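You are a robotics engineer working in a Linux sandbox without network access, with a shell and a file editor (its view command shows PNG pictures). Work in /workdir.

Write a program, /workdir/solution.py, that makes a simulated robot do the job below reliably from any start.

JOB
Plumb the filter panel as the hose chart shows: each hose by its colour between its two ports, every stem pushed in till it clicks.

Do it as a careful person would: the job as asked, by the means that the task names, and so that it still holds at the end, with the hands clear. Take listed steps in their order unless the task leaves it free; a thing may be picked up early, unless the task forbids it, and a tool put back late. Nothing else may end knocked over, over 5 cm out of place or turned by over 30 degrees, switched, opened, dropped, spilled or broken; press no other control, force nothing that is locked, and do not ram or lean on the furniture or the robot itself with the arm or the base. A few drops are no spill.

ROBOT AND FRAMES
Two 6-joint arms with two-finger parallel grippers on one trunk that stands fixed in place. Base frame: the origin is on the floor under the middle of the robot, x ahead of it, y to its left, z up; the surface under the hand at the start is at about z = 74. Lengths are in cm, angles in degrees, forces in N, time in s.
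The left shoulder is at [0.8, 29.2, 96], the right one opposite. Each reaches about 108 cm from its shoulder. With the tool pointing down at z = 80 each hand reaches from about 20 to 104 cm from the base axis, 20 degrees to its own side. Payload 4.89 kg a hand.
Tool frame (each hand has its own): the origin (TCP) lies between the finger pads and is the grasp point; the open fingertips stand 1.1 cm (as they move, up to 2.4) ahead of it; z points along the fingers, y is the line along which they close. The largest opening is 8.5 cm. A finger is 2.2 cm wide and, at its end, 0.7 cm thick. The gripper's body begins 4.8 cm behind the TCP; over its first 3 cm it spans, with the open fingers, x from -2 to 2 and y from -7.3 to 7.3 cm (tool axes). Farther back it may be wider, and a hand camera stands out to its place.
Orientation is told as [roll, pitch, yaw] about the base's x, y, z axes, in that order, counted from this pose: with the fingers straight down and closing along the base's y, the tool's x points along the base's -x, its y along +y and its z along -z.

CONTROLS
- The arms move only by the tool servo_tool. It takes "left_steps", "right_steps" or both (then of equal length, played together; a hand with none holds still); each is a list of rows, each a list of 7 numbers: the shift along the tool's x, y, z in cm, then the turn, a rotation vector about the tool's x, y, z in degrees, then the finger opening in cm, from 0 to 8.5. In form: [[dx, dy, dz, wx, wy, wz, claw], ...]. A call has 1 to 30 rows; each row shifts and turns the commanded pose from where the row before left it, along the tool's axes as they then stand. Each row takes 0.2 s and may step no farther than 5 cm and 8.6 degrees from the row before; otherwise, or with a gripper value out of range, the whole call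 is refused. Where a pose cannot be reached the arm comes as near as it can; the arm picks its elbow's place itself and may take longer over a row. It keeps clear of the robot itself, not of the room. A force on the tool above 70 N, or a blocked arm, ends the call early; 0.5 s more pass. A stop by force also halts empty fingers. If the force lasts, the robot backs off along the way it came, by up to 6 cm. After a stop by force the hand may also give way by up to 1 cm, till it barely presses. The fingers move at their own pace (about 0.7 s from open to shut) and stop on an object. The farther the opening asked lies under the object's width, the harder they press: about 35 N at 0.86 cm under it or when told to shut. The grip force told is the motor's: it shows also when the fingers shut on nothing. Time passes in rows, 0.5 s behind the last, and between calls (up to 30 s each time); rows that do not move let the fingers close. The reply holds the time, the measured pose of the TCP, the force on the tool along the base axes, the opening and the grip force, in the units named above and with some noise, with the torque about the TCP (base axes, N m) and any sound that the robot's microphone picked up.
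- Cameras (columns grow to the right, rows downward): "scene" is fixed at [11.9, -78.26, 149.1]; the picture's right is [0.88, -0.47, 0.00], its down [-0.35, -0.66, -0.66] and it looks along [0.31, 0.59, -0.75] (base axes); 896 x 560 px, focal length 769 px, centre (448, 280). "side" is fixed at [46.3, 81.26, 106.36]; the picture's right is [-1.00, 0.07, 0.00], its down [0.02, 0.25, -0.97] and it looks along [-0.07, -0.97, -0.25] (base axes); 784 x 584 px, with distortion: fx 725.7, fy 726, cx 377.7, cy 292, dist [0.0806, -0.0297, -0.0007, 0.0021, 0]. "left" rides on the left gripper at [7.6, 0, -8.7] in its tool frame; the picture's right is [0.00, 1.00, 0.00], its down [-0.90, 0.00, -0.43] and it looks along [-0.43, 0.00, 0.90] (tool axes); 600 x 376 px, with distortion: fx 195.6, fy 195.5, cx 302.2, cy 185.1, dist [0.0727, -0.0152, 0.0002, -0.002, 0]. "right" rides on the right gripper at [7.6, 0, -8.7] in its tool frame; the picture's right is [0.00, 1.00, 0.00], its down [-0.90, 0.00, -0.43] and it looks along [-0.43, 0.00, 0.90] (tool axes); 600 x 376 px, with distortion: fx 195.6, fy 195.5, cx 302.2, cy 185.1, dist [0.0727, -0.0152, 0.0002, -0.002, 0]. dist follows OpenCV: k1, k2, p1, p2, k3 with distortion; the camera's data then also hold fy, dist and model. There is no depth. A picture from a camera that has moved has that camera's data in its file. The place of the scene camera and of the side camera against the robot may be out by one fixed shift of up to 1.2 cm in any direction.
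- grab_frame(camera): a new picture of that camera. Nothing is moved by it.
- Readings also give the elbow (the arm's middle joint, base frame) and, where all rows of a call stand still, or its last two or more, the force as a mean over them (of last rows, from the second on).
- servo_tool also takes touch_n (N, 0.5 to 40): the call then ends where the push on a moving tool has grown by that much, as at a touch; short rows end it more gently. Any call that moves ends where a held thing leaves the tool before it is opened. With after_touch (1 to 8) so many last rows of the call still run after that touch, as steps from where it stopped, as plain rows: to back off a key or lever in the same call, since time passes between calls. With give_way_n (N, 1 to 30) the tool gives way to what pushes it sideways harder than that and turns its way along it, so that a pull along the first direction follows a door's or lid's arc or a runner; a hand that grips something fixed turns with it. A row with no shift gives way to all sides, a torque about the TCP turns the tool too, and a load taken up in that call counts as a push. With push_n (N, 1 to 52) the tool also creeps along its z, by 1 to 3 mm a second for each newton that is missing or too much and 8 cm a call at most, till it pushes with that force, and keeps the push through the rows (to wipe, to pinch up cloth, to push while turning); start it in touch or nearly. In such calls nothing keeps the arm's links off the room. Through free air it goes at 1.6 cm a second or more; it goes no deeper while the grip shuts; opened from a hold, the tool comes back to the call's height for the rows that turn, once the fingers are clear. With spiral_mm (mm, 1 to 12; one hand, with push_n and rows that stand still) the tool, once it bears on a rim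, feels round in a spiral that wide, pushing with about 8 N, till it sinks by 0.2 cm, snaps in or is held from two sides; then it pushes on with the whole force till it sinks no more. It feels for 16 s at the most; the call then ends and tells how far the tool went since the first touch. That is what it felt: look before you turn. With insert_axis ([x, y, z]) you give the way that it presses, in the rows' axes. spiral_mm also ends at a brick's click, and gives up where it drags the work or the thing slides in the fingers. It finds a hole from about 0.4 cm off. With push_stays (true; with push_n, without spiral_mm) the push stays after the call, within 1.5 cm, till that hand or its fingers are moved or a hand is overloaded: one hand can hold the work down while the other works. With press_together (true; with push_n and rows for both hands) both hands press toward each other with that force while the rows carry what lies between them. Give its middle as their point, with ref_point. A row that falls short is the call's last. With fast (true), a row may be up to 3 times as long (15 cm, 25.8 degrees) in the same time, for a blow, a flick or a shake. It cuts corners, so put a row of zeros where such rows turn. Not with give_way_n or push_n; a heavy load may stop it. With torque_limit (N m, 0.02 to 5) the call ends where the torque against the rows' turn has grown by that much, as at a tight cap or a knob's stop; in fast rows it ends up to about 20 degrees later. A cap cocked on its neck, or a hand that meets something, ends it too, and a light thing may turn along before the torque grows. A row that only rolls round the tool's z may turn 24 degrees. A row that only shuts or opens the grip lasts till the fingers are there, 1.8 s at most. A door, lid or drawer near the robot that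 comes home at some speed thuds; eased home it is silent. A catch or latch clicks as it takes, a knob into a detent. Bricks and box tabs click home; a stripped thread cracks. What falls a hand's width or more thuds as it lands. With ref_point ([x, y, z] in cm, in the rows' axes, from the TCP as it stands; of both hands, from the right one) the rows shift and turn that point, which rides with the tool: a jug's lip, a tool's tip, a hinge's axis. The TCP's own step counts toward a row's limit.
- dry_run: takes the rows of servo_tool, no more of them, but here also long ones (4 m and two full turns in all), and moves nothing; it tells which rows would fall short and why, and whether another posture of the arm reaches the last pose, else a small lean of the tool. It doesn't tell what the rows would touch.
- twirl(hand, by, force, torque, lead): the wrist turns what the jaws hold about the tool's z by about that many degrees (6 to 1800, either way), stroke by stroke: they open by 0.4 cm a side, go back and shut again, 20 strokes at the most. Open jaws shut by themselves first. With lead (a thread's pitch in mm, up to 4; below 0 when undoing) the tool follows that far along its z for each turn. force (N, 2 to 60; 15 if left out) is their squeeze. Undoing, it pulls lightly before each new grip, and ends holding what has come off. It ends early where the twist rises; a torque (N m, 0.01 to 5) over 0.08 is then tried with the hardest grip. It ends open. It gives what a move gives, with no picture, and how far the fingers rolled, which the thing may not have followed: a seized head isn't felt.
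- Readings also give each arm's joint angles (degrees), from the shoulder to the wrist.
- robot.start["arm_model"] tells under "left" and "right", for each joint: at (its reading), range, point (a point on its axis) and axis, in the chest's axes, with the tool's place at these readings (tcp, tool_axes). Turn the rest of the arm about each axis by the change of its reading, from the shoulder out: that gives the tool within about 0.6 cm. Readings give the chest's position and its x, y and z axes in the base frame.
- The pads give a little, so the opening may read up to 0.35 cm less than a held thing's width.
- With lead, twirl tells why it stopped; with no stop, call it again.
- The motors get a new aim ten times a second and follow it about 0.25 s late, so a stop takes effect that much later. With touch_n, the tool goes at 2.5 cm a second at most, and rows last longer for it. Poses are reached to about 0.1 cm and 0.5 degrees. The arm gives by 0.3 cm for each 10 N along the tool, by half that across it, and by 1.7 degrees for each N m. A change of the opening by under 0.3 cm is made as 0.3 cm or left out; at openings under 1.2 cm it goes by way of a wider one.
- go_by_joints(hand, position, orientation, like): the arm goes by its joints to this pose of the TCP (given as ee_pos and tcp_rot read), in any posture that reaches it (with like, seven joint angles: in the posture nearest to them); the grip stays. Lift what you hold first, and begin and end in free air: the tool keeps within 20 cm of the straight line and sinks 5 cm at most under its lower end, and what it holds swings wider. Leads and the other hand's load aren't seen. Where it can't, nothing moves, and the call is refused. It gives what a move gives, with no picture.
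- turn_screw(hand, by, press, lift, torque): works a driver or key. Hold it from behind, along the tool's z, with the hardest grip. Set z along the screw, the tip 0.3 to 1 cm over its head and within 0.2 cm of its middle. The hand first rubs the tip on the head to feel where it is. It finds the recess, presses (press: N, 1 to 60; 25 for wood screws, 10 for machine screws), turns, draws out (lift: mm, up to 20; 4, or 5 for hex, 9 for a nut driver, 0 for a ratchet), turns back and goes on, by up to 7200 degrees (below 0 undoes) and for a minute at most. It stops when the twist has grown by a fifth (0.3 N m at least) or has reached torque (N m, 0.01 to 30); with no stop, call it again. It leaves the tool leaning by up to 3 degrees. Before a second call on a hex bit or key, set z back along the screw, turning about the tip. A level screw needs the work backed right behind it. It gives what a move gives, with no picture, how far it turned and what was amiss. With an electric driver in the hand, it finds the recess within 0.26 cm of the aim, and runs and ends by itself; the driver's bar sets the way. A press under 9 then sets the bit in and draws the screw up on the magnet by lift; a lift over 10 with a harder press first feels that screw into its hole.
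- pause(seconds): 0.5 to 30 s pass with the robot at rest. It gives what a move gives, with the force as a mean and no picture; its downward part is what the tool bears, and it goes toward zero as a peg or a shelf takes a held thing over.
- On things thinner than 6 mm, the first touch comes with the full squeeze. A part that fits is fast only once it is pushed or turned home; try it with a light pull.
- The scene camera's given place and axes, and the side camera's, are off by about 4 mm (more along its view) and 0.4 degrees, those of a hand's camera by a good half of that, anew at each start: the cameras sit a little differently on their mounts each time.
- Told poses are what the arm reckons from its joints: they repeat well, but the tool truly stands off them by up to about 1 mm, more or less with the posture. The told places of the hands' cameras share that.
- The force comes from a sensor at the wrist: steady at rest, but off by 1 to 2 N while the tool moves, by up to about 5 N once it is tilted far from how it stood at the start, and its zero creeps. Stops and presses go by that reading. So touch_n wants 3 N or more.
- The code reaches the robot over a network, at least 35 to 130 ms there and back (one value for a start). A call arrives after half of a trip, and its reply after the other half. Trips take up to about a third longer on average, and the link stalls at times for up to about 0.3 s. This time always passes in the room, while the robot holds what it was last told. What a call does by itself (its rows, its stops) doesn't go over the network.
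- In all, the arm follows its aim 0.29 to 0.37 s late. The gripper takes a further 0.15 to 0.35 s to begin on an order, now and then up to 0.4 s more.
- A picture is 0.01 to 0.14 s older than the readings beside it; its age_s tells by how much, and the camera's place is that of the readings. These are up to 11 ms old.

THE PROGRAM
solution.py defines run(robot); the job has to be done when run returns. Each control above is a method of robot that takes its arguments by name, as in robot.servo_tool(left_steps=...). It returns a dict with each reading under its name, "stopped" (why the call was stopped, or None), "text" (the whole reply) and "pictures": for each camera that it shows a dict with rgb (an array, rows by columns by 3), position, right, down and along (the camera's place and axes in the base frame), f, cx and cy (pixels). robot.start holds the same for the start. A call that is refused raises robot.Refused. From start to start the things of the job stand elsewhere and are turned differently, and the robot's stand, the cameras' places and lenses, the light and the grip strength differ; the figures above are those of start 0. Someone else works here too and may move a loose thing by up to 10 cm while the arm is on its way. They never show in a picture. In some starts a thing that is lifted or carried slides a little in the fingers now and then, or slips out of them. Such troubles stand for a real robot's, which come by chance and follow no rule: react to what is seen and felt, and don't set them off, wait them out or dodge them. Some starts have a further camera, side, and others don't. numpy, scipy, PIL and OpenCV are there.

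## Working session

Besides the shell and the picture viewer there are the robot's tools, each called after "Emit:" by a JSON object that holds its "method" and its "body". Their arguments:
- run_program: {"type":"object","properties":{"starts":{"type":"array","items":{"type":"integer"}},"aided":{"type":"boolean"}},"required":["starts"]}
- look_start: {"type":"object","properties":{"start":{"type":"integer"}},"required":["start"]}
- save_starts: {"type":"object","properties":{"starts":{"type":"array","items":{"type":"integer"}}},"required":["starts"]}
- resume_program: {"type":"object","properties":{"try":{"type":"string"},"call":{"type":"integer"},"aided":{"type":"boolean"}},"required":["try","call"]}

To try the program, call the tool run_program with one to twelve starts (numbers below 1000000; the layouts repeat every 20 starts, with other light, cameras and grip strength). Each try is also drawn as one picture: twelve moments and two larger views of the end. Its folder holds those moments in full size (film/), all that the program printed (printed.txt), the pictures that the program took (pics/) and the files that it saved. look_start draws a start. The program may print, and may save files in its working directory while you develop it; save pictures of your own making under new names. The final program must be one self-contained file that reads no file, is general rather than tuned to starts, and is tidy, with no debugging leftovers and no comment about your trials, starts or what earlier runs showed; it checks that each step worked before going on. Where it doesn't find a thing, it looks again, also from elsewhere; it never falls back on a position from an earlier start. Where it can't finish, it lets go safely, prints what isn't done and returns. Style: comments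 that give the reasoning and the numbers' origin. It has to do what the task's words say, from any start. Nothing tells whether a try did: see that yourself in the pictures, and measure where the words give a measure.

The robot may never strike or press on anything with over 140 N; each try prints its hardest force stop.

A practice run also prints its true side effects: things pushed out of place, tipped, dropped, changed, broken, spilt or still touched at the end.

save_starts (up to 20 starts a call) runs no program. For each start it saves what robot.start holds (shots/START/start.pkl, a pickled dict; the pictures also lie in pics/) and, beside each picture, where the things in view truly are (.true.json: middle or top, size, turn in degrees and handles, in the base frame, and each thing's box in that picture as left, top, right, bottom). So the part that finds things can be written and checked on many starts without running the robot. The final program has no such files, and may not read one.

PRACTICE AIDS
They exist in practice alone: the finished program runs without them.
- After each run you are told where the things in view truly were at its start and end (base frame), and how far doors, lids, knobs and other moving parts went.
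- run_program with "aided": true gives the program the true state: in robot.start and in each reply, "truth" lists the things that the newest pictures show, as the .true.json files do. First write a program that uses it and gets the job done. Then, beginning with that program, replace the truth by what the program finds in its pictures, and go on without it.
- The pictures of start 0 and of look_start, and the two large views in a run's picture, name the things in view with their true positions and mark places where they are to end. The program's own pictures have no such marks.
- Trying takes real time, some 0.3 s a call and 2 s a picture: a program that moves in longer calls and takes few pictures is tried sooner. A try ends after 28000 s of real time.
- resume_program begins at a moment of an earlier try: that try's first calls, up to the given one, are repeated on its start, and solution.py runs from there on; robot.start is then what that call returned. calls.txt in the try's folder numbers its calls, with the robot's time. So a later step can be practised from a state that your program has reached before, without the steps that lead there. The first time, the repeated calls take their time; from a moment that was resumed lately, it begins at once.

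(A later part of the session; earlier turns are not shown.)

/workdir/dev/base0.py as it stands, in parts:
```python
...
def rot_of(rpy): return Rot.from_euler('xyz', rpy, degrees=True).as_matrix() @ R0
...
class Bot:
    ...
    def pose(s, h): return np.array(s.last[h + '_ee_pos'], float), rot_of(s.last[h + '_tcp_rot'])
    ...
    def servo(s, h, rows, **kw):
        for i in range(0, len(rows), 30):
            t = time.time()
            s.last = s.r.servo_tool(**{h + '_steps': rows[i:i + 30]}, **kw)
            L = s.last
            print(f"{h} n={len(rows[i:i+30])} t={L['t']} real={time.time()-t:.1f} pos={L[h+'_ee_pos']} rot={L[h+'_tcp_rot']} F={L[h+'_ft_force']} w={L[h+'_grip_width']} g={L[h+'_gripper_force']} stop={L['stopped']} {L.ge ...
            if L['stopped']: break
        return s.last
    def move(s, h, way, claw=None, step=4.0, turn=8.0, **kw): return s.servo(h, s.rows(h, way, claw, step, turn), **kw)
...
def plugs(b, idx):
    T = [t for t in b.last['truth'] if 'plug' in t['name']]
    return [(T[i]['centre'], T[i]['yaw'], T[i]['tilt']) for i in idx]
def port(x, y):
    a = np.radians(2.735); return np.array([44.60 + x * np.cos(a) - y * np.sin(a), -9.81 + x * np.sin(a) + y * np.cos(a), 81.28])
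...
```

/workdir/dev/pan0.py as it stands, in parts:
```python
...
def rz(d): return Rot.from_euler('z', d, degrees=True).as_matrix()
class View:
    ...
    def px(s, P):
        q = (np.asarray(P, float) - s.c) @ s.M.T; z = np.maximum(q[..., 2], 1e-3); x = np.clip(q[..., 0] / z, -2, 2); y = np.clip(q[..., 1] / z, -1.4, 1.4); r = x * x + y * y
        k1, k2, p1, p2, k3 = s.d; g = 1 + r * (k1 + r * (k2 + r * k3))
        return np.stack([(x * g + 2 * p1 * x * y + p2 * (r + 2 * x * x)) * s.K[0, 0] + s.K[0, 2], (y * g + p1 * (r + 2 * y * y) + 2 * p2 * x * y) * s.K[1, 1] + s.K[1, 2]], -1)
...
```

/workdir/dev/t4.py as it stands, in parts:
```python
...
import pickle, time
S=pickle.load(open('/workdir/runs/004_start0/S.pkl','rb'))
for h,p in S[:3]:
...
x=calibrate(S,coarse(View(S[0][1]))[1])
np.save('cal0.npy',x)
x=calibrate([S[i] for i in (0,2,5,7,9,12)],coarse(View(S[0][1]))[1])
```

View /workdir/v/a.png

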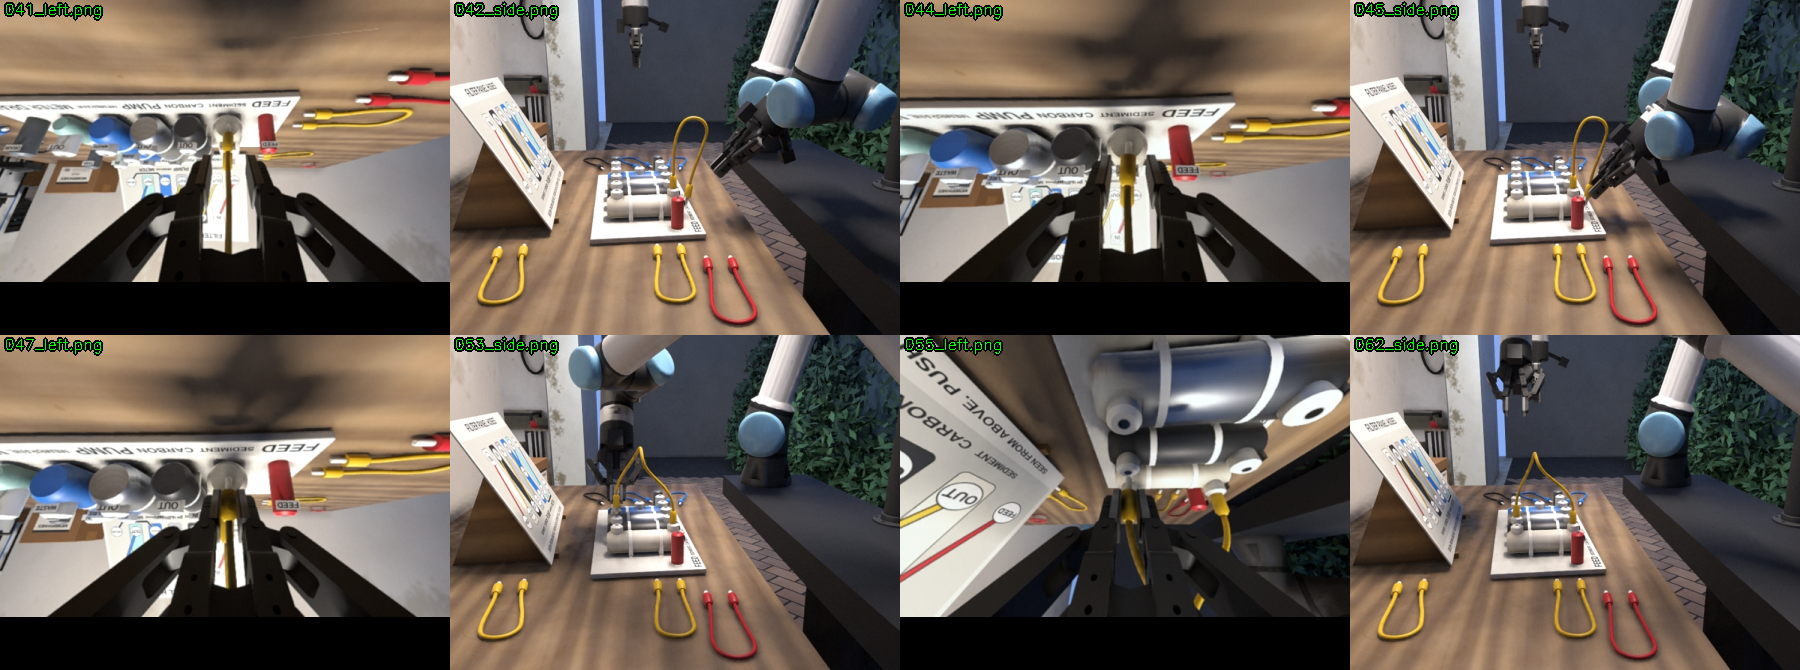

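```bash
cd /workdir/dev && cat > e7.py <<'EOF'
def run(robot):
    b = Bot(robot); h = 'left'; b.claw[h] = 0
    tip = np.array([0.9845, -0.019, 4.522]); ax = np.array([0.549, -0.007, 0.836])
    P = port(-5.6, 12) + [0.08, 0.03, 0]
    def state():
        robot.grab_frame(camera='left'); c, yaw, tilt = plugs(b, [5])[0]; p, R = b.pose(h)
        print('   plug', c, yaw, tilt, 'in hand', (R.T @ (np.array(c) - p)).round(2), 'pitch', b.last['left_tcp_rot'])
    for pitch, kw in [(-43, dict(spiral_mm=6)), (-24, dict(spiral_mm=6)), (-45, {}), (-18, dict(spiral_mm=6))]:
        print('---- ', pitch, kw)
        R2 = rot_of([0, pitch, 90])
        b.move(h, [(P + [0, 0, 0.4] - R2 @ tip, R2)], step=1); state()
        r = b.servo(h, [[0, 0, 0, 0, 0, 0, 0]] * (3 if kw else 15), push_n=26, insert_axis=list(R2.T @ -U), ref_point=list(tip), **kw); state()
        p, R = b.pose(h)
        b.move(h, [(p + U * 2.6, R)], step=0.3); state()
EOF
cat base0.py e7.py > ../solution.py
```

```text
(no output)
```

Emit:
{"method": "resume_program", "body": {"try": "runs/005_start0", "call": 10, "aided": true}}

```text
start 0: the program ran to its end; ended at 68 s after 24 calls; force stops 0; side effects: ro yellow2 hose b is still touched; ro yellow2 hose is still touched; picture: runs/009_start0/film.png
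truly, at the start (base frame, cm): red hose middle [33.3, 30.3, 74.4]; red hose plug middle [30.8, 21.5, 74.7], turned 4.0 degrees; red hose plug middle [34.8, 21.3, 74.7], turned 173.0 degrees; yellow hose middle [40.6, 25.2, 74.4]; yellow hose plug middle [38.5, 16.3, 74.7], turned 5.0 degrees; yellow hose plug middle [42.5, 16.3, 74.7], turned 174.0 degrees; yellow hose middle [51.3, 30.3, 74.4]; yellow hose plug middle [47.6, 22.0, 74.7], turned -5.0 degrees; yellow hose plug middle [51.5, 21.2, 74.7], turned 163.0 degrees; yellow hose middle [65.6, 23.7, 74.4]; yellow hose plug middle [65.1, 14.5, 74.7], turned 15.0 degrees; yellow hose plug middle [69.0, 15.2, 74.7], turned -176.0 degrees; blue hose middle [32.4, -48.6, 74.4]; blue hose plug middle [32.4, -39.4, 74.7], turned 7.0 degrees; blue hose plug middle [36.3, -40.3, 74.7], turned 139.0 degrees; blue hose middle [47.0, -49.9, 74.4]
truly, at the end (base frame, cm): red hose middle [33.3, 30.3, 74.4]; red hose plug middle [30.8, 21.5, 74.7], turned 4.0 degrees; red hose plug middle [34.8, 21.3, 74.7], turned 173.0 degrees; yellow hose middle [40.6, 25.2, 74.4]; yellow hose plug middle [38.5, 16.3, 74.7], turned 5.0 degrees; yellow hose plug middle [42.5, 16.3, 74.7], turned 174.0 degrees; yellow hose middle [35.1, 3.5, 91.8]; yellow hose plug middle [35.1, 2.0, 82.3], turned -89.0 degrees; yellow hose plug middle [38.2, 3.2, 84.4], turned -80.0 degrees; yellow hose middle [65.6, 23.7, 74.4]; yellow hose plug middle [65.1, 14.5, 74.7], turned 15.0 degrees; yellow hose plug middle [69.0, 15.2, 74.7], turned -176.0 degrees; blue hose middle [32.4, -48.6, 74.4]; blue hose plug middle [32.4, -39.4, 74.7], turned 7.0 degrees; blue hose plug middle [36.3, -40.3, 74.7], turned 139.0 degrees; blue hose middle [47.0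, -49.9, 74.4]
mmanded pose is now the measured one 
   plug [38.5, 1.4, 82.8] -86.0 18 in hand [-0.32  0.05  2.76] pitch [-0.4, -43.6, 90.2]
left n=9 t=31.6 real=3.5 pos=[38.52, -0.71, 87.14] rot=[-0.4, -43.7, 90.2] F=[-0.9, -0.6, 1.0] w=1.43 g=34.7 stop=None 
   plug [38.5, 1.4, 85.4] -86.0 18 in hand [-0.32  0.03  2.72] pitch [-0.4, -43.7, 90.2]
----  -24 {'spiral_mm': 6}
left n=3 t=33.2 real=1.9 pos=[38.55, 0.98, 86.24] rot=[0.2, -23.8, 90.0] F=[-0.9, -0.4, 0.2] w=1.43 g=35.4 stop=None 
   plug [38.5, 2.4, 83.9] -86.0 2 in hand [-0.35  0.04  2.71] pitch [0.2, -23.8, 90.0]
left n=3 t=42.6 real=12.7 pos=[38.52, 0.48, 83.93] rot=[0.1, -24.3, 89.5] F=[0.0, -0.3, 2.5] w=1.4 g=34.5 stop=stopped in row 3 (left hand): it sank and bears again, or is held from two sides; the commanded pose is now the measured one snap
   plug [38.5, 1.9, 81.7] -82.0 1 in hand [-0.38  0.03  2.62] pitch [0.1, -24.3, 89.5]
left n=9 t=45.4 real=3.5 pos=[38.56, 0.51, 86.53] rot=[0.1, -24.3, 89.5] F=[-0.6, -0.3, 0.5] w=1.4 g=35.4 stop=None pop
   plug [38.6, 1.9, 84.3] -82.0 1 in hand [-0.35 -0.03  2.6 ] pitch [0.1, -24.3, 89.5]
----  -45 {}
left n=3 t=46.9 real=2.0 pos=[38.49, -0.62, 85.6] rot=[0.3, -45.0, 89.8] F=[-1.2, -0.5, 1.5] w=1.4 g=34.8 stop=None 
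   plug [38.5, 1.5, 84.0] -81.0 22 in hand [-0.37 -0.02  2.63] pitch [0.3, -45.0, 89.8]
left n=15 t=50.9 real=5.2 pos=[38.54, -1.12, 84.26] rot=[0.0, -45.5, 89.9] F=[-2.9, -10.4, 22.9] w=1.4 g=34.9 stop=None 
   plug [38.5, 1.1, 82.9] -78.0 33 in hand [-0.59  0.04  2.54] pitch [0.0, -45.5, 89.9]
left n=9 t=53.7 real=3.5 pos=[38.5, -0.55, 86.04] rot=[0.2, -45.0, 89.8] F=[-0.9, -0.5, 0.8] w=1.4 g=34.5 stop=None 
   plug [38.5, 1.6, 84.6] -78.0 29 in hand [-0.5  -0.    2.54] pitch [0.2, -45.0, 89.8]
----  -18 {'spiral_mm': 6}
left n=4 t=55.5 real=2.3 pos=[38.48, 1.48, 86.33] rot=[-0.2, -18.2, 90.2] F=[-0.9, -0.4, 0.6] w=1.4 g=34.7 stop=None 
   plug [38.5, 2.8, 84.1] -79.0 2 in hand [-0.56 -0.02  2.53] pitch [-0.2, -18.2, 90.2]
left n=3 t=64.6 real=12.6 pos=[38.26, 1.68, 83.86] rot=[0.0, -19.3, 90.2] F=[-0.8, 0.6, 3.4] w=1.4 g=34.1 stop=stopped in row 3 (left hand): it sank and bears again, or is held from two sides; the commanded pose is now the measured one 
   plug [38.3, 3.2, 81.9] -80.0 15 in hand [-0.79 -0.05  2.35] pitch [0.0, -19.3, 90.2]
left n=9 t=67.4 real=3.3 pos=[38.23, 1.68, 86.4] rot=[-0.1, -19.2, 90.2] F=[-0.5, -0.4, -0.1] w=1.4 g=34.8 stop=None 
   plug [38.2, 3.2, 84.4] -80.0 15 in hand [-0.78  0.03  2.39] pitch [-0.1, -19.2, 90.2]
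```

```bash
cd /workdir/runs/; cd $(ls -d * | tail -1); pwd; cut -c1-230 printed.txt | head -14
```

```text
/workdir/runs/009_start0
----  -43 {'spiral_mm': 6}
left n=2 t=24.6 real=1.4 pos=[38.51, -0.49, 85.69] rot=[-0.3, -43.0, 90.1] F=[-0.6, -0.4, 0.9] w=1.43 g=34.7 stop=None 
   plug [38.5, 1.5, 83.7] -88.0 8 in hand [-0.1   0.02  2.81] pitch [-0.3, -43.0, 90.1]
left n=3 t=28.8 real=5.6 pos=[38.54, -0.73, 84.58] rot=[-0.4, -43.6, 90.2] F=[-0.5, -0.3, 3.3] w=1.43 g=34.7 stop=stopped in row 3 (left hand): it sank and bears again, or is held from two sides; the commanded pose is now the meas
   plug [38.5, 1.4, 82.8] -86.0 18 in hand [-0.32  0.05  2.76] pitch [-0.4, -43.6, 90.2]
left n=9 t=31.6 real=3.5 pos=[38.52, -0.71, 87.14] rot=[-0.4, -43.7, 90.2] F=[-0.9, -0.6, 1.0] w=1.43 g=34.7 stop=None 
   plug [38.5, 1.4, 85.4] -86.0 18 in hand [-0.32  0.03  2.72] pitch [-0.4, -43.7, 90.2]
----  -24 {'spiral_mm': 6}
left n=3 t=33.2 real=1.9 pos=[38.55, 0.98, 86.24] rot=[0.2, -23.8, 90.0] F=[-0.9, -0.4, 0.2] w=1.43 g=35.4 stop=None 
   plug [38.5, 2.4, 83.9] -86.0 2 in hand [-0.35  0.04  2.71] pitch [0.2, -23.8, 90.0]
left n=3 t=42.6 real=12.7 pos=[38.52, 0.48, 83.93] rot=[0.1, -24.3, 89.5] F=[0.0, -0.3, 2.5] w=1.4 g=34.5 stop=stopped in row 3 (left hand): it sank and bears again, or is held from two sides; the commanded pose is now the measure
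   plug [38.5, 1.9, 81.7] -82.0 1 in hand [-0.38  0.03  2.62] pitch [0.1, -24.3, 89.5]
left n=9 t=45.4 real=3.5 pos=[38.56, 0.51, 86.53] rot=[0.1, -24.3, 89.5] F=[-0.6, -0.3, 0.5] w=1.4 g=35.4 stop=None pop
   plug [38.6, 1.9, 84.3] -82.0 1 in hand [-0.35 -0.03  2.6 ] pitch [0.1, -24.3, 89.5]
```

```bash
cd /workdir
cd dev && cat > t5.py <<'EOF'
from pan0 import *
import pickle
x=np.load('cal0.npy'); pose=x[12:]; Rz=rz(pose[3])
def plane(v,o,e1,e2,r1,r2,res):
    A,B=np.meshgrid(np.arange(*r1,res),np.arange(r2[1],r2[0],-res)); P=pose[:3]+(np.array(o)+A[...,None]*np.array(e1)+B[...,None]*np.array(e2))@Rz.T
    uv=v.px(P).astype(np.float32); im=cv2.remap(v.rgb,uv[...,0],uv[...,1],cv2.INTER_CUBIC)
    for a in range(int(np.ceil(r1[0]/2)*2),int(r1[1]),2):
        u=int((a-r1[0])/res); cv2.line(im,(u,0),(u,9999),(0,255,0),1) if a%6==0 else cv2.line(im,(u,0),(u,12),(0,255,0),1)
    for b in range(int(np.ceil(r2[0]/2)*2),int(r2[1]),2):
        u=int((r2[1]-b)/res); cv2.line(im,(0,u),(9999,u),(0,255,0),1) if b==0 else cv2.line(im,(0,u),(20,u),(0,255,0),1)
    return im
S=pickle.load(open('/workdir/runs/004_start0/S.pkl','rb')); v=View(S[7][1],x[:6])
a=plane(v,(0,0,-6.2),(0,-1,0),(1,0,0),(-25,25),(-13,13),0.03)
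import json
def load(f):
    p=json.load(open(f.replace('.png','.json'))); p['rgb']=cv2.imread(f)[...,::-1].copy(); return p
v=View(load('/workdir/runs/008_start0/pics/041_left.png'),x[:6])
b=plane(v,(-7.3,0,0),(0,-1,0),(0,0,1),(-25,25),(-9,5),0.03)
cv2.imwrite('/workdir/v/a.png',np.vstack([a,b])[...,::-1])
EOF
python3 t5.py
```

```text
(no output)
```

View /workdir/v/a.png

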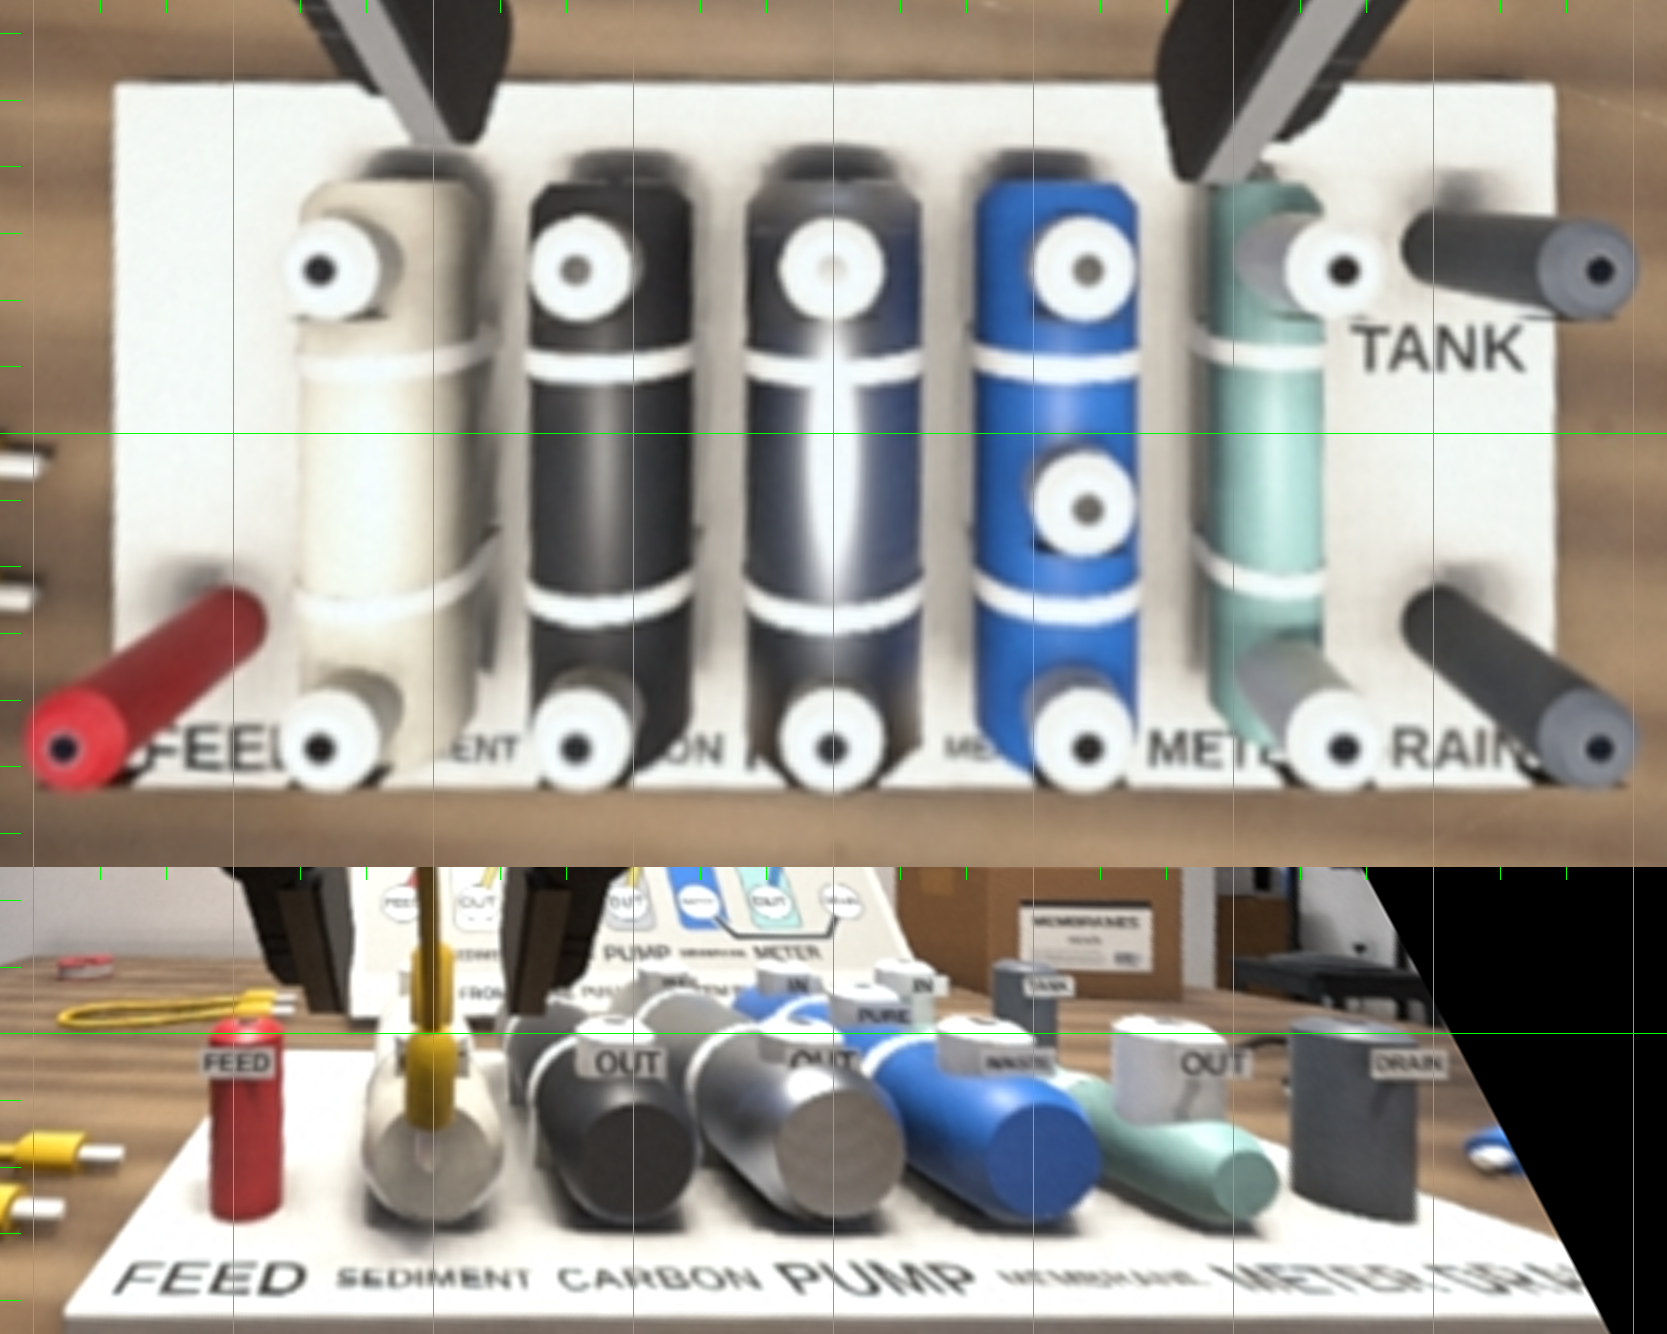

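```bash
cd /workdir; ls; ls dev runs; cat dev/base0.py; cat dev/pan0.py
```

```text
dev
pics
runs
shots
solution.py
start0
v
dev:
base0.py
cal0.npy
e1.py
e2.py
e3.py
e4.py
e5.py
e6.py
e7.py
mont.py
pan0.py
t1.py
t2.py
t3.py
t4.py
t5.py
vis0.py

runs:
002_start0
003_start0
004_start0
005_start0
006_start0
007_start0
008_start0
009_start0
import numpy as np, cv2, time, pickle, os, sys
from scipy.spatial.transform import Rotation as Rot
R0 = np.diag([-1., 1., -1.])
def unit(v):
    v = np.asarray(v, float); return v / max(np.linalg.norm(v), 1e-12)
def rot_of(rpy): return Rot.from_euler('xyz', rpy, degrees=True).as_matrix() @ R0
def rpy_of(R): return Rot.from_matrix(R @ R0.T).as_euler('xyz', degrees=True)
def frame(z, x):
    z = unit(z); x = unit(np.asarray(x, float) - z * np.dot(x, z)); return np.column_stack([x, np.cross(z, x), z])
class Bot:
    def __init__(s, robot):
        s.r = robot; s.last = robot.start; s.claw = {h: min(8.5, robot.start[h + '_grip_width']) for h in ('left', 'right')}; s.log = []
    def pose(s, h): return np.array(s.last[h + '_ee_pos'], float), rot_of(s.last[h + '_tcp_rot'])
    def rows(s, h, way, claw=None, step=4.0, turn=8.0):
        p, R = s.pose(h); rows = []
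        claw = s.claw[h] if claw is None else claw; s.claw[h] = claw
        for q, Q in way:
            q = np.asarray(q, float)
            rv = Rot.from_matrix(R.T @ Q).as_rotvec(); n = int(max(1, np.ceil(np.linalg.norm(q - p) / step), np.ceil(np.degrees(np.linalg.norm(rv)) / turn)))
            d = (q - p) / n; dR = Rot.from_rotvec(rv / n).as_matrix()
            for i in range(n):
                rows.append([*(R.T @ d), *np.degrees(rv / n), claw]); R = R @ dR
            p = q
        return [[float(x) for x in r] for r in rows]
    def servo(s, h, rows, **kw):
        for i in range(0, len(rows), 30):
            t = time.time()
            s.last = s.r.servo_tool(**{h + '_steps': rows[i:i + 30]}, **kw)
            L = s.last
            print(f"{h} n={len(rows[i:i+30])} t={L['t']} real={time.time()-t:.1f} pos={L[h+'_ee_pos']} rot={L[h+'_tcp_rot']} F={L[h+'_ft_force']} w={L[h+'_grip_width']} g={L[h+'_gripper_force']} stop={L['stopped']} {L.get('heard', '')}")
            if L['stopped']: break
        return s.last
    def move(s, h, way, claw=None, step=4.0, turn=8.0, **kw): return s.servo(h, s.rows(h, way, claw, step, turn), **kw)
    def grip(s, h, w):
        s.claw[h] = w; return s.servo(h, [[0, 0, 0, 0, 0, 0, w]])
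    def pic(s, cam):
        t = time.time(); r = s.r.grab_frame(camera=cam); p = r['pictures'][cam] if 'pictures' in r else r[cam]
        print('pic', cam, f'real={time.time()-t:.1f}'); return p
def plugs(b, idx):
    T = [t for t in b.last['truth'] if 'plug' in t['name']]
    return [(T[i]['centre'], T[i]['yaw'], T[i]['tilt']) for i in idx]
def port(x, y):
    a = np.radians(2.735); return np.array([44.60 + x * np.cos(a) - y * np.sin(a), -9.81 + x * np.sin(a) + y * np.cos(a), 81.28])
U = np.array([0, 0, 1.])
import numpy as np, cv2
from scipy.optimize import least_squares
from scipy.spatial.transform import Rotation as Rot
PORTS = {'FEED': (-5.6, 18), 'SEDIMENT IN': (5.6, 12), 'SEDIMENT OUT': (-5.6, 12), 'CARBON IN': (5.6, 6), 'CARBON OUT': (-5.6, 6),
         'PUMP IN': (5.6, 0), 'PUMP OUT': (-5.6, 0), 'MEMBRANE IN': (5.6, -6), 'PURE': (0, -6), 'WASTE': (-5.6, -6),
         'METER IN': (5.6, -12), 'METER OUT': (-5.6, -12), 'TANK': (5.6, -18), 'DRAIN': (-5.6, -18)}
GRID = np.array([(x, y, 0) for x, y in PORTS.values()], float)
def rz(d): return Rot.from_euler('z', d, degrees=True).as_matrix()
class View:
    def __init__(s, p, mount=np.zeros(6)):
        s.pic = p; s.rgb = p['rgb']
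        u, _, vt = np.linalg.svd(np.array([p['right'], p['down'], p['along']], float)); M = u @ vt
        s.c = np.array(p['position'], float) + mount[:3] @ M; s.M = Rot.from_rotvec(mount[3:6]).as_matrix() @ M
        s.K = np.array([[p['f'], 0, p['cx']], [0, p.get('fy', p['f']), p['cy']], [0, 0, 1.]]); s.d = np.array(p.get('dist', np.zeros(5)), float)
    def px(s, P):
        q = (np.asarray(P, float) - s.c) @ s.M.T; z = np.maximum(q[..., 2], 1e-3); x = np.clip(q[..., 0] / z, -2, 2); y = np.clip(q[..., 1] / z, -1.4, 1.4); r = x * x + y * y
        k1, k2, p1, p2, k3 = s.d; g = 1 + r * (k1 + r * (k2 + r * k3))
        return np.stack([(x * g + 2 * p1 * x * y + p2 * (r + 2 * x * x)) * s.K[0, 0] + s.K[0, 2], (y * g + p1 * (r + 2 * y * y) + 2 * p2 * x * y) * s.K[1, 1] + s.K[1, 2]], -1)
    def ray(s, uv):
        uv = np.asarray(uv, float); n = cv2.undistortPointsIter(uv.reshape(-1, 1, 2), s.K, s.d, None, None, (3, 40, 1e-6)).reshape(-1, 2)
        d = np.c_[n, np.ones(len(n))] @ s.M; return (d / np.linalg.norm(d, axis=1)[:, None]).reshape(uv.shape[:-1] + (3,))
    def on(s, uv, z):
        d = s.ray(uv); return s.c + d * ((z - s.c[2]) / d[..., 2:3])
    def flat(s, mid, half, res, img=None):
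        X, Y = np.meshgrid(np.arange(-half[0], half[0] + 1e-6, res) + mid[0], np.arange(-half[1], half[1] + 1e-6, res) + mid[1], indexing='ij')
        uv = s.px(np.stack([X, Y, np.full_like(X, mid[2])], -1)).astype(np.float32)
        return cv2.remap(s.rgb if img is None else img, uv[..., 0], uv[..., 1], cv2.INTER_CUBIC), X, Y, uv
def dots(im, res):
    g = np.log(im.astype(np.float32).mean(2) + 12)
    c = cv2.GaussianBlur(g, (0, 0), 0.12 / res); out = None
    for a in np.arange(8) * np.pi / 4:
        sh = cv2.warpAffine(c, np.float32([[1, 0, 0.68 / res * np.cos(a)], [0, 1, 0.68 / res * np.sin(a)]]), c.shape[::-1], borderMode=cv2.BORDER_REPLICATE)
        out = sh if out is None else np.minimum(out, sh)
    return out - c
def coarse(v, z=81.2):
    res = 0.15; im, X, Y, uv = v.flat((55, 0, z), (35, 50), res)
    D = np.clip(dots(im, res), 0, 0.4); D = cv2.GaussianBlur(cv2.dilate(D, np.ones((5, 5))), (0, 0), 2)
    best = (-1,)
    for yaw in np.arange(-30, 30.1, 1):
        S = sum(np.roll(D, (-int(round(p[0] / res)), -int(round(p[1] / res))), (0, 1)) for p in GRID @ rz(yaw).T)
        i = np.unravel_index(S.argmax(), S.shape)
        if S[i] > best[0]: best = (S[i], np.array([X[i], Y[i], z, yaw]))
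    return best
def ports_at(pose): return GRID @ rz(pose[3]).T + pose[:3]
def dot(v, X, reach):
    uv = v.px(X)
    if not (8 < uv[0] < 592 and 8 < uv[1] < 210) or (v.c - X)[2] < 0.6 * np.linalg.norm(v.c - X): return None
    res = 0.05; im, XX, YY, _ = v.flat(X, (reach + 1, reach + 1), res)
    d = dots(im, res); d[np.hypot(XX - X[0], YY - X[1]) > reach] = 0
    i = np.unravel_index(d.argmax(), d.shape)
    if d[i] < 0.15: return None
    g = im.astype(np.float32).mean(2); m = np.array([XX[i], YY[i]])
    for k in range(3):
        r = np.hypot(XX - m[0], YY - m[1]); w = np.clip(np.percentile(g[(r > 0.5) & (r < 0.7)], 20) * 0.7 + 0.3 * g[i] - g, 0, None) * (r < 0.55)
        if w.sum() == 0: return None
        m = np.array([(w * XX).sum(), (w * YY).sum()]) / w.sum()
    return v.px([*m, X[2]])
def calibrate(pics, pose, verbose=True):
    x = np.r_[np.zeros(12), pose]
    for reach in (1.0, 0.6, 0.4):
        obs = []
        for h, p in pics:
            v = View(p, x[6 * h:6 * h + 6]); o = [(j, dot(v, X, reach)) for j, X in enumerate(ports_at(x[12:]))]; o = [a for a in o if a[1] is not None]
            obs.append((np.array([a[0] for a in o], int), np.array([a[1] for a in o]).reshape(-1, 2)))
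        def res(x):
            P = ports_at(x[12:]); out = [(View(p, x[6 * h:6 * h + 6]).px(P[j]) - uv).ravel() / 0.5 for (h, p), (j, uv) in zip(pics, obs)]
            return np.concatenate(out + [x[:12] / np.tile([.25] * 3 + [.0045] * 3, 2)])
        r = least_squares(res, x, loss='soft_l1', x_scale=np.r_[np.tile([.25] * 3 + [.0045] * 3, 2), 1, 1, 1, 1]); x = r.x
    if verbose:
        P = ports_at(x[12:])
        for (h, p), (j, uv) in zip(pics, obs):
            e = View(p, x[6 * h:6 * h + 6]).px(P[j]) - uv; print(h, len(j), e.mean(0).round(2), e.std(0).round(2))
        print(x[:3].round(3), np.degrees(x[3:6]).round(2), x[6:9].round(3), np.degrees(x[9:12]).round(2), x[12:].round(3))
        print(np.sqrt(np.diag(np.linalg.inv(r.jac.T @ r.jac))).round(3))
    return x
```

```bash
cd /workdir; cat dev/vis0.py; cat dev/e7.py; cat dev/mont.py; cat dev/e6.py
```

```text
import numpy as np, cv2, pickle, json
from scipy.spatial.transform import Rotation as Rot
class Cam:
    def __init__(s, p):
        s.rgb = p.get('rgb'); s.c = np.array(p['position'], float)
        M = np.array([p['right'], p['down'], p['along']], float); u, _, vt = np.linalg.svd(M); s.M = u @ vt
        s.K = np.array([[p['f'], 0, p['cx']], [0, p.get('fy', p['f']), p['cy']], [0, 0, 1.]]); s.d = np.array(p.get('dist', np.zeros(5)), float)
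    def px(s, P):
        P = np.asarray(P, float); q = (P - s.c) @ s.M.T; x = q[..., 0] / q[..., 2]; y = q[..., 1] / q[..., 2]; r = x * x + y * y
        k1, k2, p1, p2, k3 = s.d; g = 1 + r * (k1 + r * (k2 + r * k3))
        return np.stack([(x * g + 2 * p1 * x * y + p2 * (r + 2 * x * x)) * s.K[0, 0] + s.K[0, 2], (y * g + p1 * (r + 2 * y * y) + 2 * p2 * x * y) * s.K[1, 1] + s.K[1, 2]], -1)
    def ray(s, uv):
        uv = np.asarray(uv, float); n = cv2.undistortPointsIter(uv.reshape(-1, 1, 2), s.K, s.d, None, None, (3, 40, 1e-6)).reshape(-1, 2)
        d = np.c_[n, np.ones(len(n))] @ s.M; return (d / np.linalg.norm(d, axis=1)[:, None]).reshape(uv.shape[:-1] + (3,))
    def on(s, uv, z):
        d = s.ray(uv); return s.c + d * ((z - s.c[2]) / d[..., 2:3])
def load(f):
    p = json.load(open(f.replace('.png', '.json'))); p['rgb'] = cv2.imread(f)[..., ::-1].copy(); return Cam(p)
def ortho(cam, z, x0, x1, y0, y1, res):
    X, Y = np.meshgrid(np.arange(x1, x0, -res), np.arange(y1, y0, -res), indexing='ij')
    uv = cam.px(np.stack([X, Y, np.full_like(X, z)], -1)).astype(np.float32)
    return cv2.remap(cam.rgb, uv[..., 0], uv[..., 1], cv2.INTER_CUBIC), X, Y
def run(robot):
    b = Bot(robot); h = 'left'; b.claw[h] = 0
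    tip = np.array([0.9845, -0.019, 4.522]); ax = np.array([0.549, -0.007, 0.836])
    P = port(-5.6, 12) + [0.08, 0.03, 0]
    def state():
        robot.grab_frame(camera='left'); c, yaw, tilt = plugs(b, [5])[0]; p, R = b.pose(h)
        print('   plug', c, yaw, tilt, 'in hand', (R.T @ (np.array(c) - p)).round(2), 'pitch', b.last['left_tcp_rot'])
    for pitch, kw in [(-43, dict(spiral_mm=6)), (-24, dict(spiral_mm=6)), (-45, {}), (-18, dict(spiral_mm=6))]:
        print('---- ', pitch, kw)
        R2 = rot_of([0, pitch, 90])
        b.move(h, [(P + [0, 0, 0.4] - R2 @ tip, R2)], step=1); state()
        r = b.servo(h, [[0, 0, 0, 0, 0, 0, 0]] * (3 if kw else 15), push_n=26, insert_axis=list(R2.T @ -U), ref_point=list(tip), **kw); state()
        p, R = b.pose(h)
        b.move(h, [(p + U * 2.6, R)], step=0.3); state()
import sys, cv2, numpy as np, os
def mont(files, out, cols=3, w=600, labels=None):
    ims=[]
    for i,f in enumerate(files):
        im=cv2.imread(f) if isinstance(f,str) else f
        im=cv2.resize(im,(w,int(im.shape[0]*w/im.shape[1])),interpolation=cv2.INTER_AREA if im.shape[1]>w else cv2.INTER_CUBIC)
        lab=labels[i] if labels else (os.path.basename(f) if isinstance(f,str) else '')
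        cv2.putText(im,lab,(4,14),0,0.5,(0,0,0),3); cv2.putText(im,lab,(4,14),0,0.5,(0,255,0),1)
        ims.append(im)
    rows=[]
    for i in range(0,len(ims),cols):
        r=ims[i:i+cols]; H=max(x.shape[0] for x in r)
        r=[np.pad(x,((0,H-x.shape[0]),(0,0),(0,0))) for x in r]+[np.zeros((H,w,3),np.uint8)]*(cols-len(r))
        rows.append(np.hstack(r))
    cv2.imwrite(out,np.vstack(rows))
if __name__=='__main__':
    mont(sys.argv[4:],sys.argv[1],int(sys.argv[2]),int(sys.argv[3]))
def axis_of(t):
    y, k = np.radians(t['yaw']), np.radians(t['tilt']); return y, k
def run(robot):
    b = Bot(robot); h = 'left'; b.claw[h] = 0
    ax = np.array([0.549, -0.007, 0.836])
    b.move('right', [([45, -45, 105], rot_of([0, 0, 0]))])
    p, R = b.pose(h)
    b.grip(h, 3.0)
    b.move(h, [(p + U * 2, R), (p + U * 4 + [0, -7, 0], R)], step=2)
    b.pic('left'); b.pic('side'); print(plugs(b, [4, 5]))
    Rg = rot_of([0, -33, 0])
    b.move(h, [(p + [-12, -6, 5], rot_of([0, -33, 45])), (p + [-10, 1.7, 2], rot_of([0, -44, 0]))])
    b.pic('left'); b.pic('side'); print(plugs(b, [4, 5]))
    c = np.array(plugs(b, [4])[0][0])
    tip = np.array([0.9845, 0, 4.522]); a = unit([0.19, 0, -1]); Rg = rot_of([0, -44, 0]); print(Rg @ ax, a)
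    g = c + a * 2.1 - Rg @ tip
    b.move(h, [(g - Rg[:, 2] * 4, Rg), (g, Rg)], step=1.5)
    b.pic('left'); b.pic('side'); print(plugs(b, [4, 5]))
    b.grip(h, 0)
    b.pic('left'); print(plugs(b, [4, 5]))
    R2 = rot_of([0, -33, 0]); P = port(5.6, 6) + [0.05, 0.05, 0]
    R3 = rot_of([0, -33, 90])
    b.move(h, [(port(-9, 12) + U * 2 - R2 @ tip, R2), (port(-7, 6) + U * 2 - rot_of([0, -33, 45]) @ tip, rot_of([0, -33, 45]))], step=2)
    b.pic('side'); b.pic('scene')
    b.move(h, [(port(0, 4) + U * 2 - R3 @ tip, R3), (P + U * 0.5 - R3 @ tip, R3)], step=2)
    b.pic('side'); b.pic('scene'); b.pic('left'); print(plugs(b, [4, 5]), P)
    r = b.servo(h, [[0, 0, 0, 0, 0, 0, 0]] * 3, push_n=26, spiral_mm=6, insert_axis=list(ax), ref_point=list(tip)); print(r['text'][-300:])
    b.pic('left');  print(plugs(b, [4, 5]), P)
    p, R = b.pose(h)
    b.grip(h, 3.0)
    b.move(h, [(p + U * 2, R), (p + U * 4 + [0, -7, 0], R), (p + U * 20 + [0, -10, 0], R)], step=2)
    b.pic('side'); b.pic('scene'); b.pic('left'); print(plugs(b, [4, 5]), P)
```

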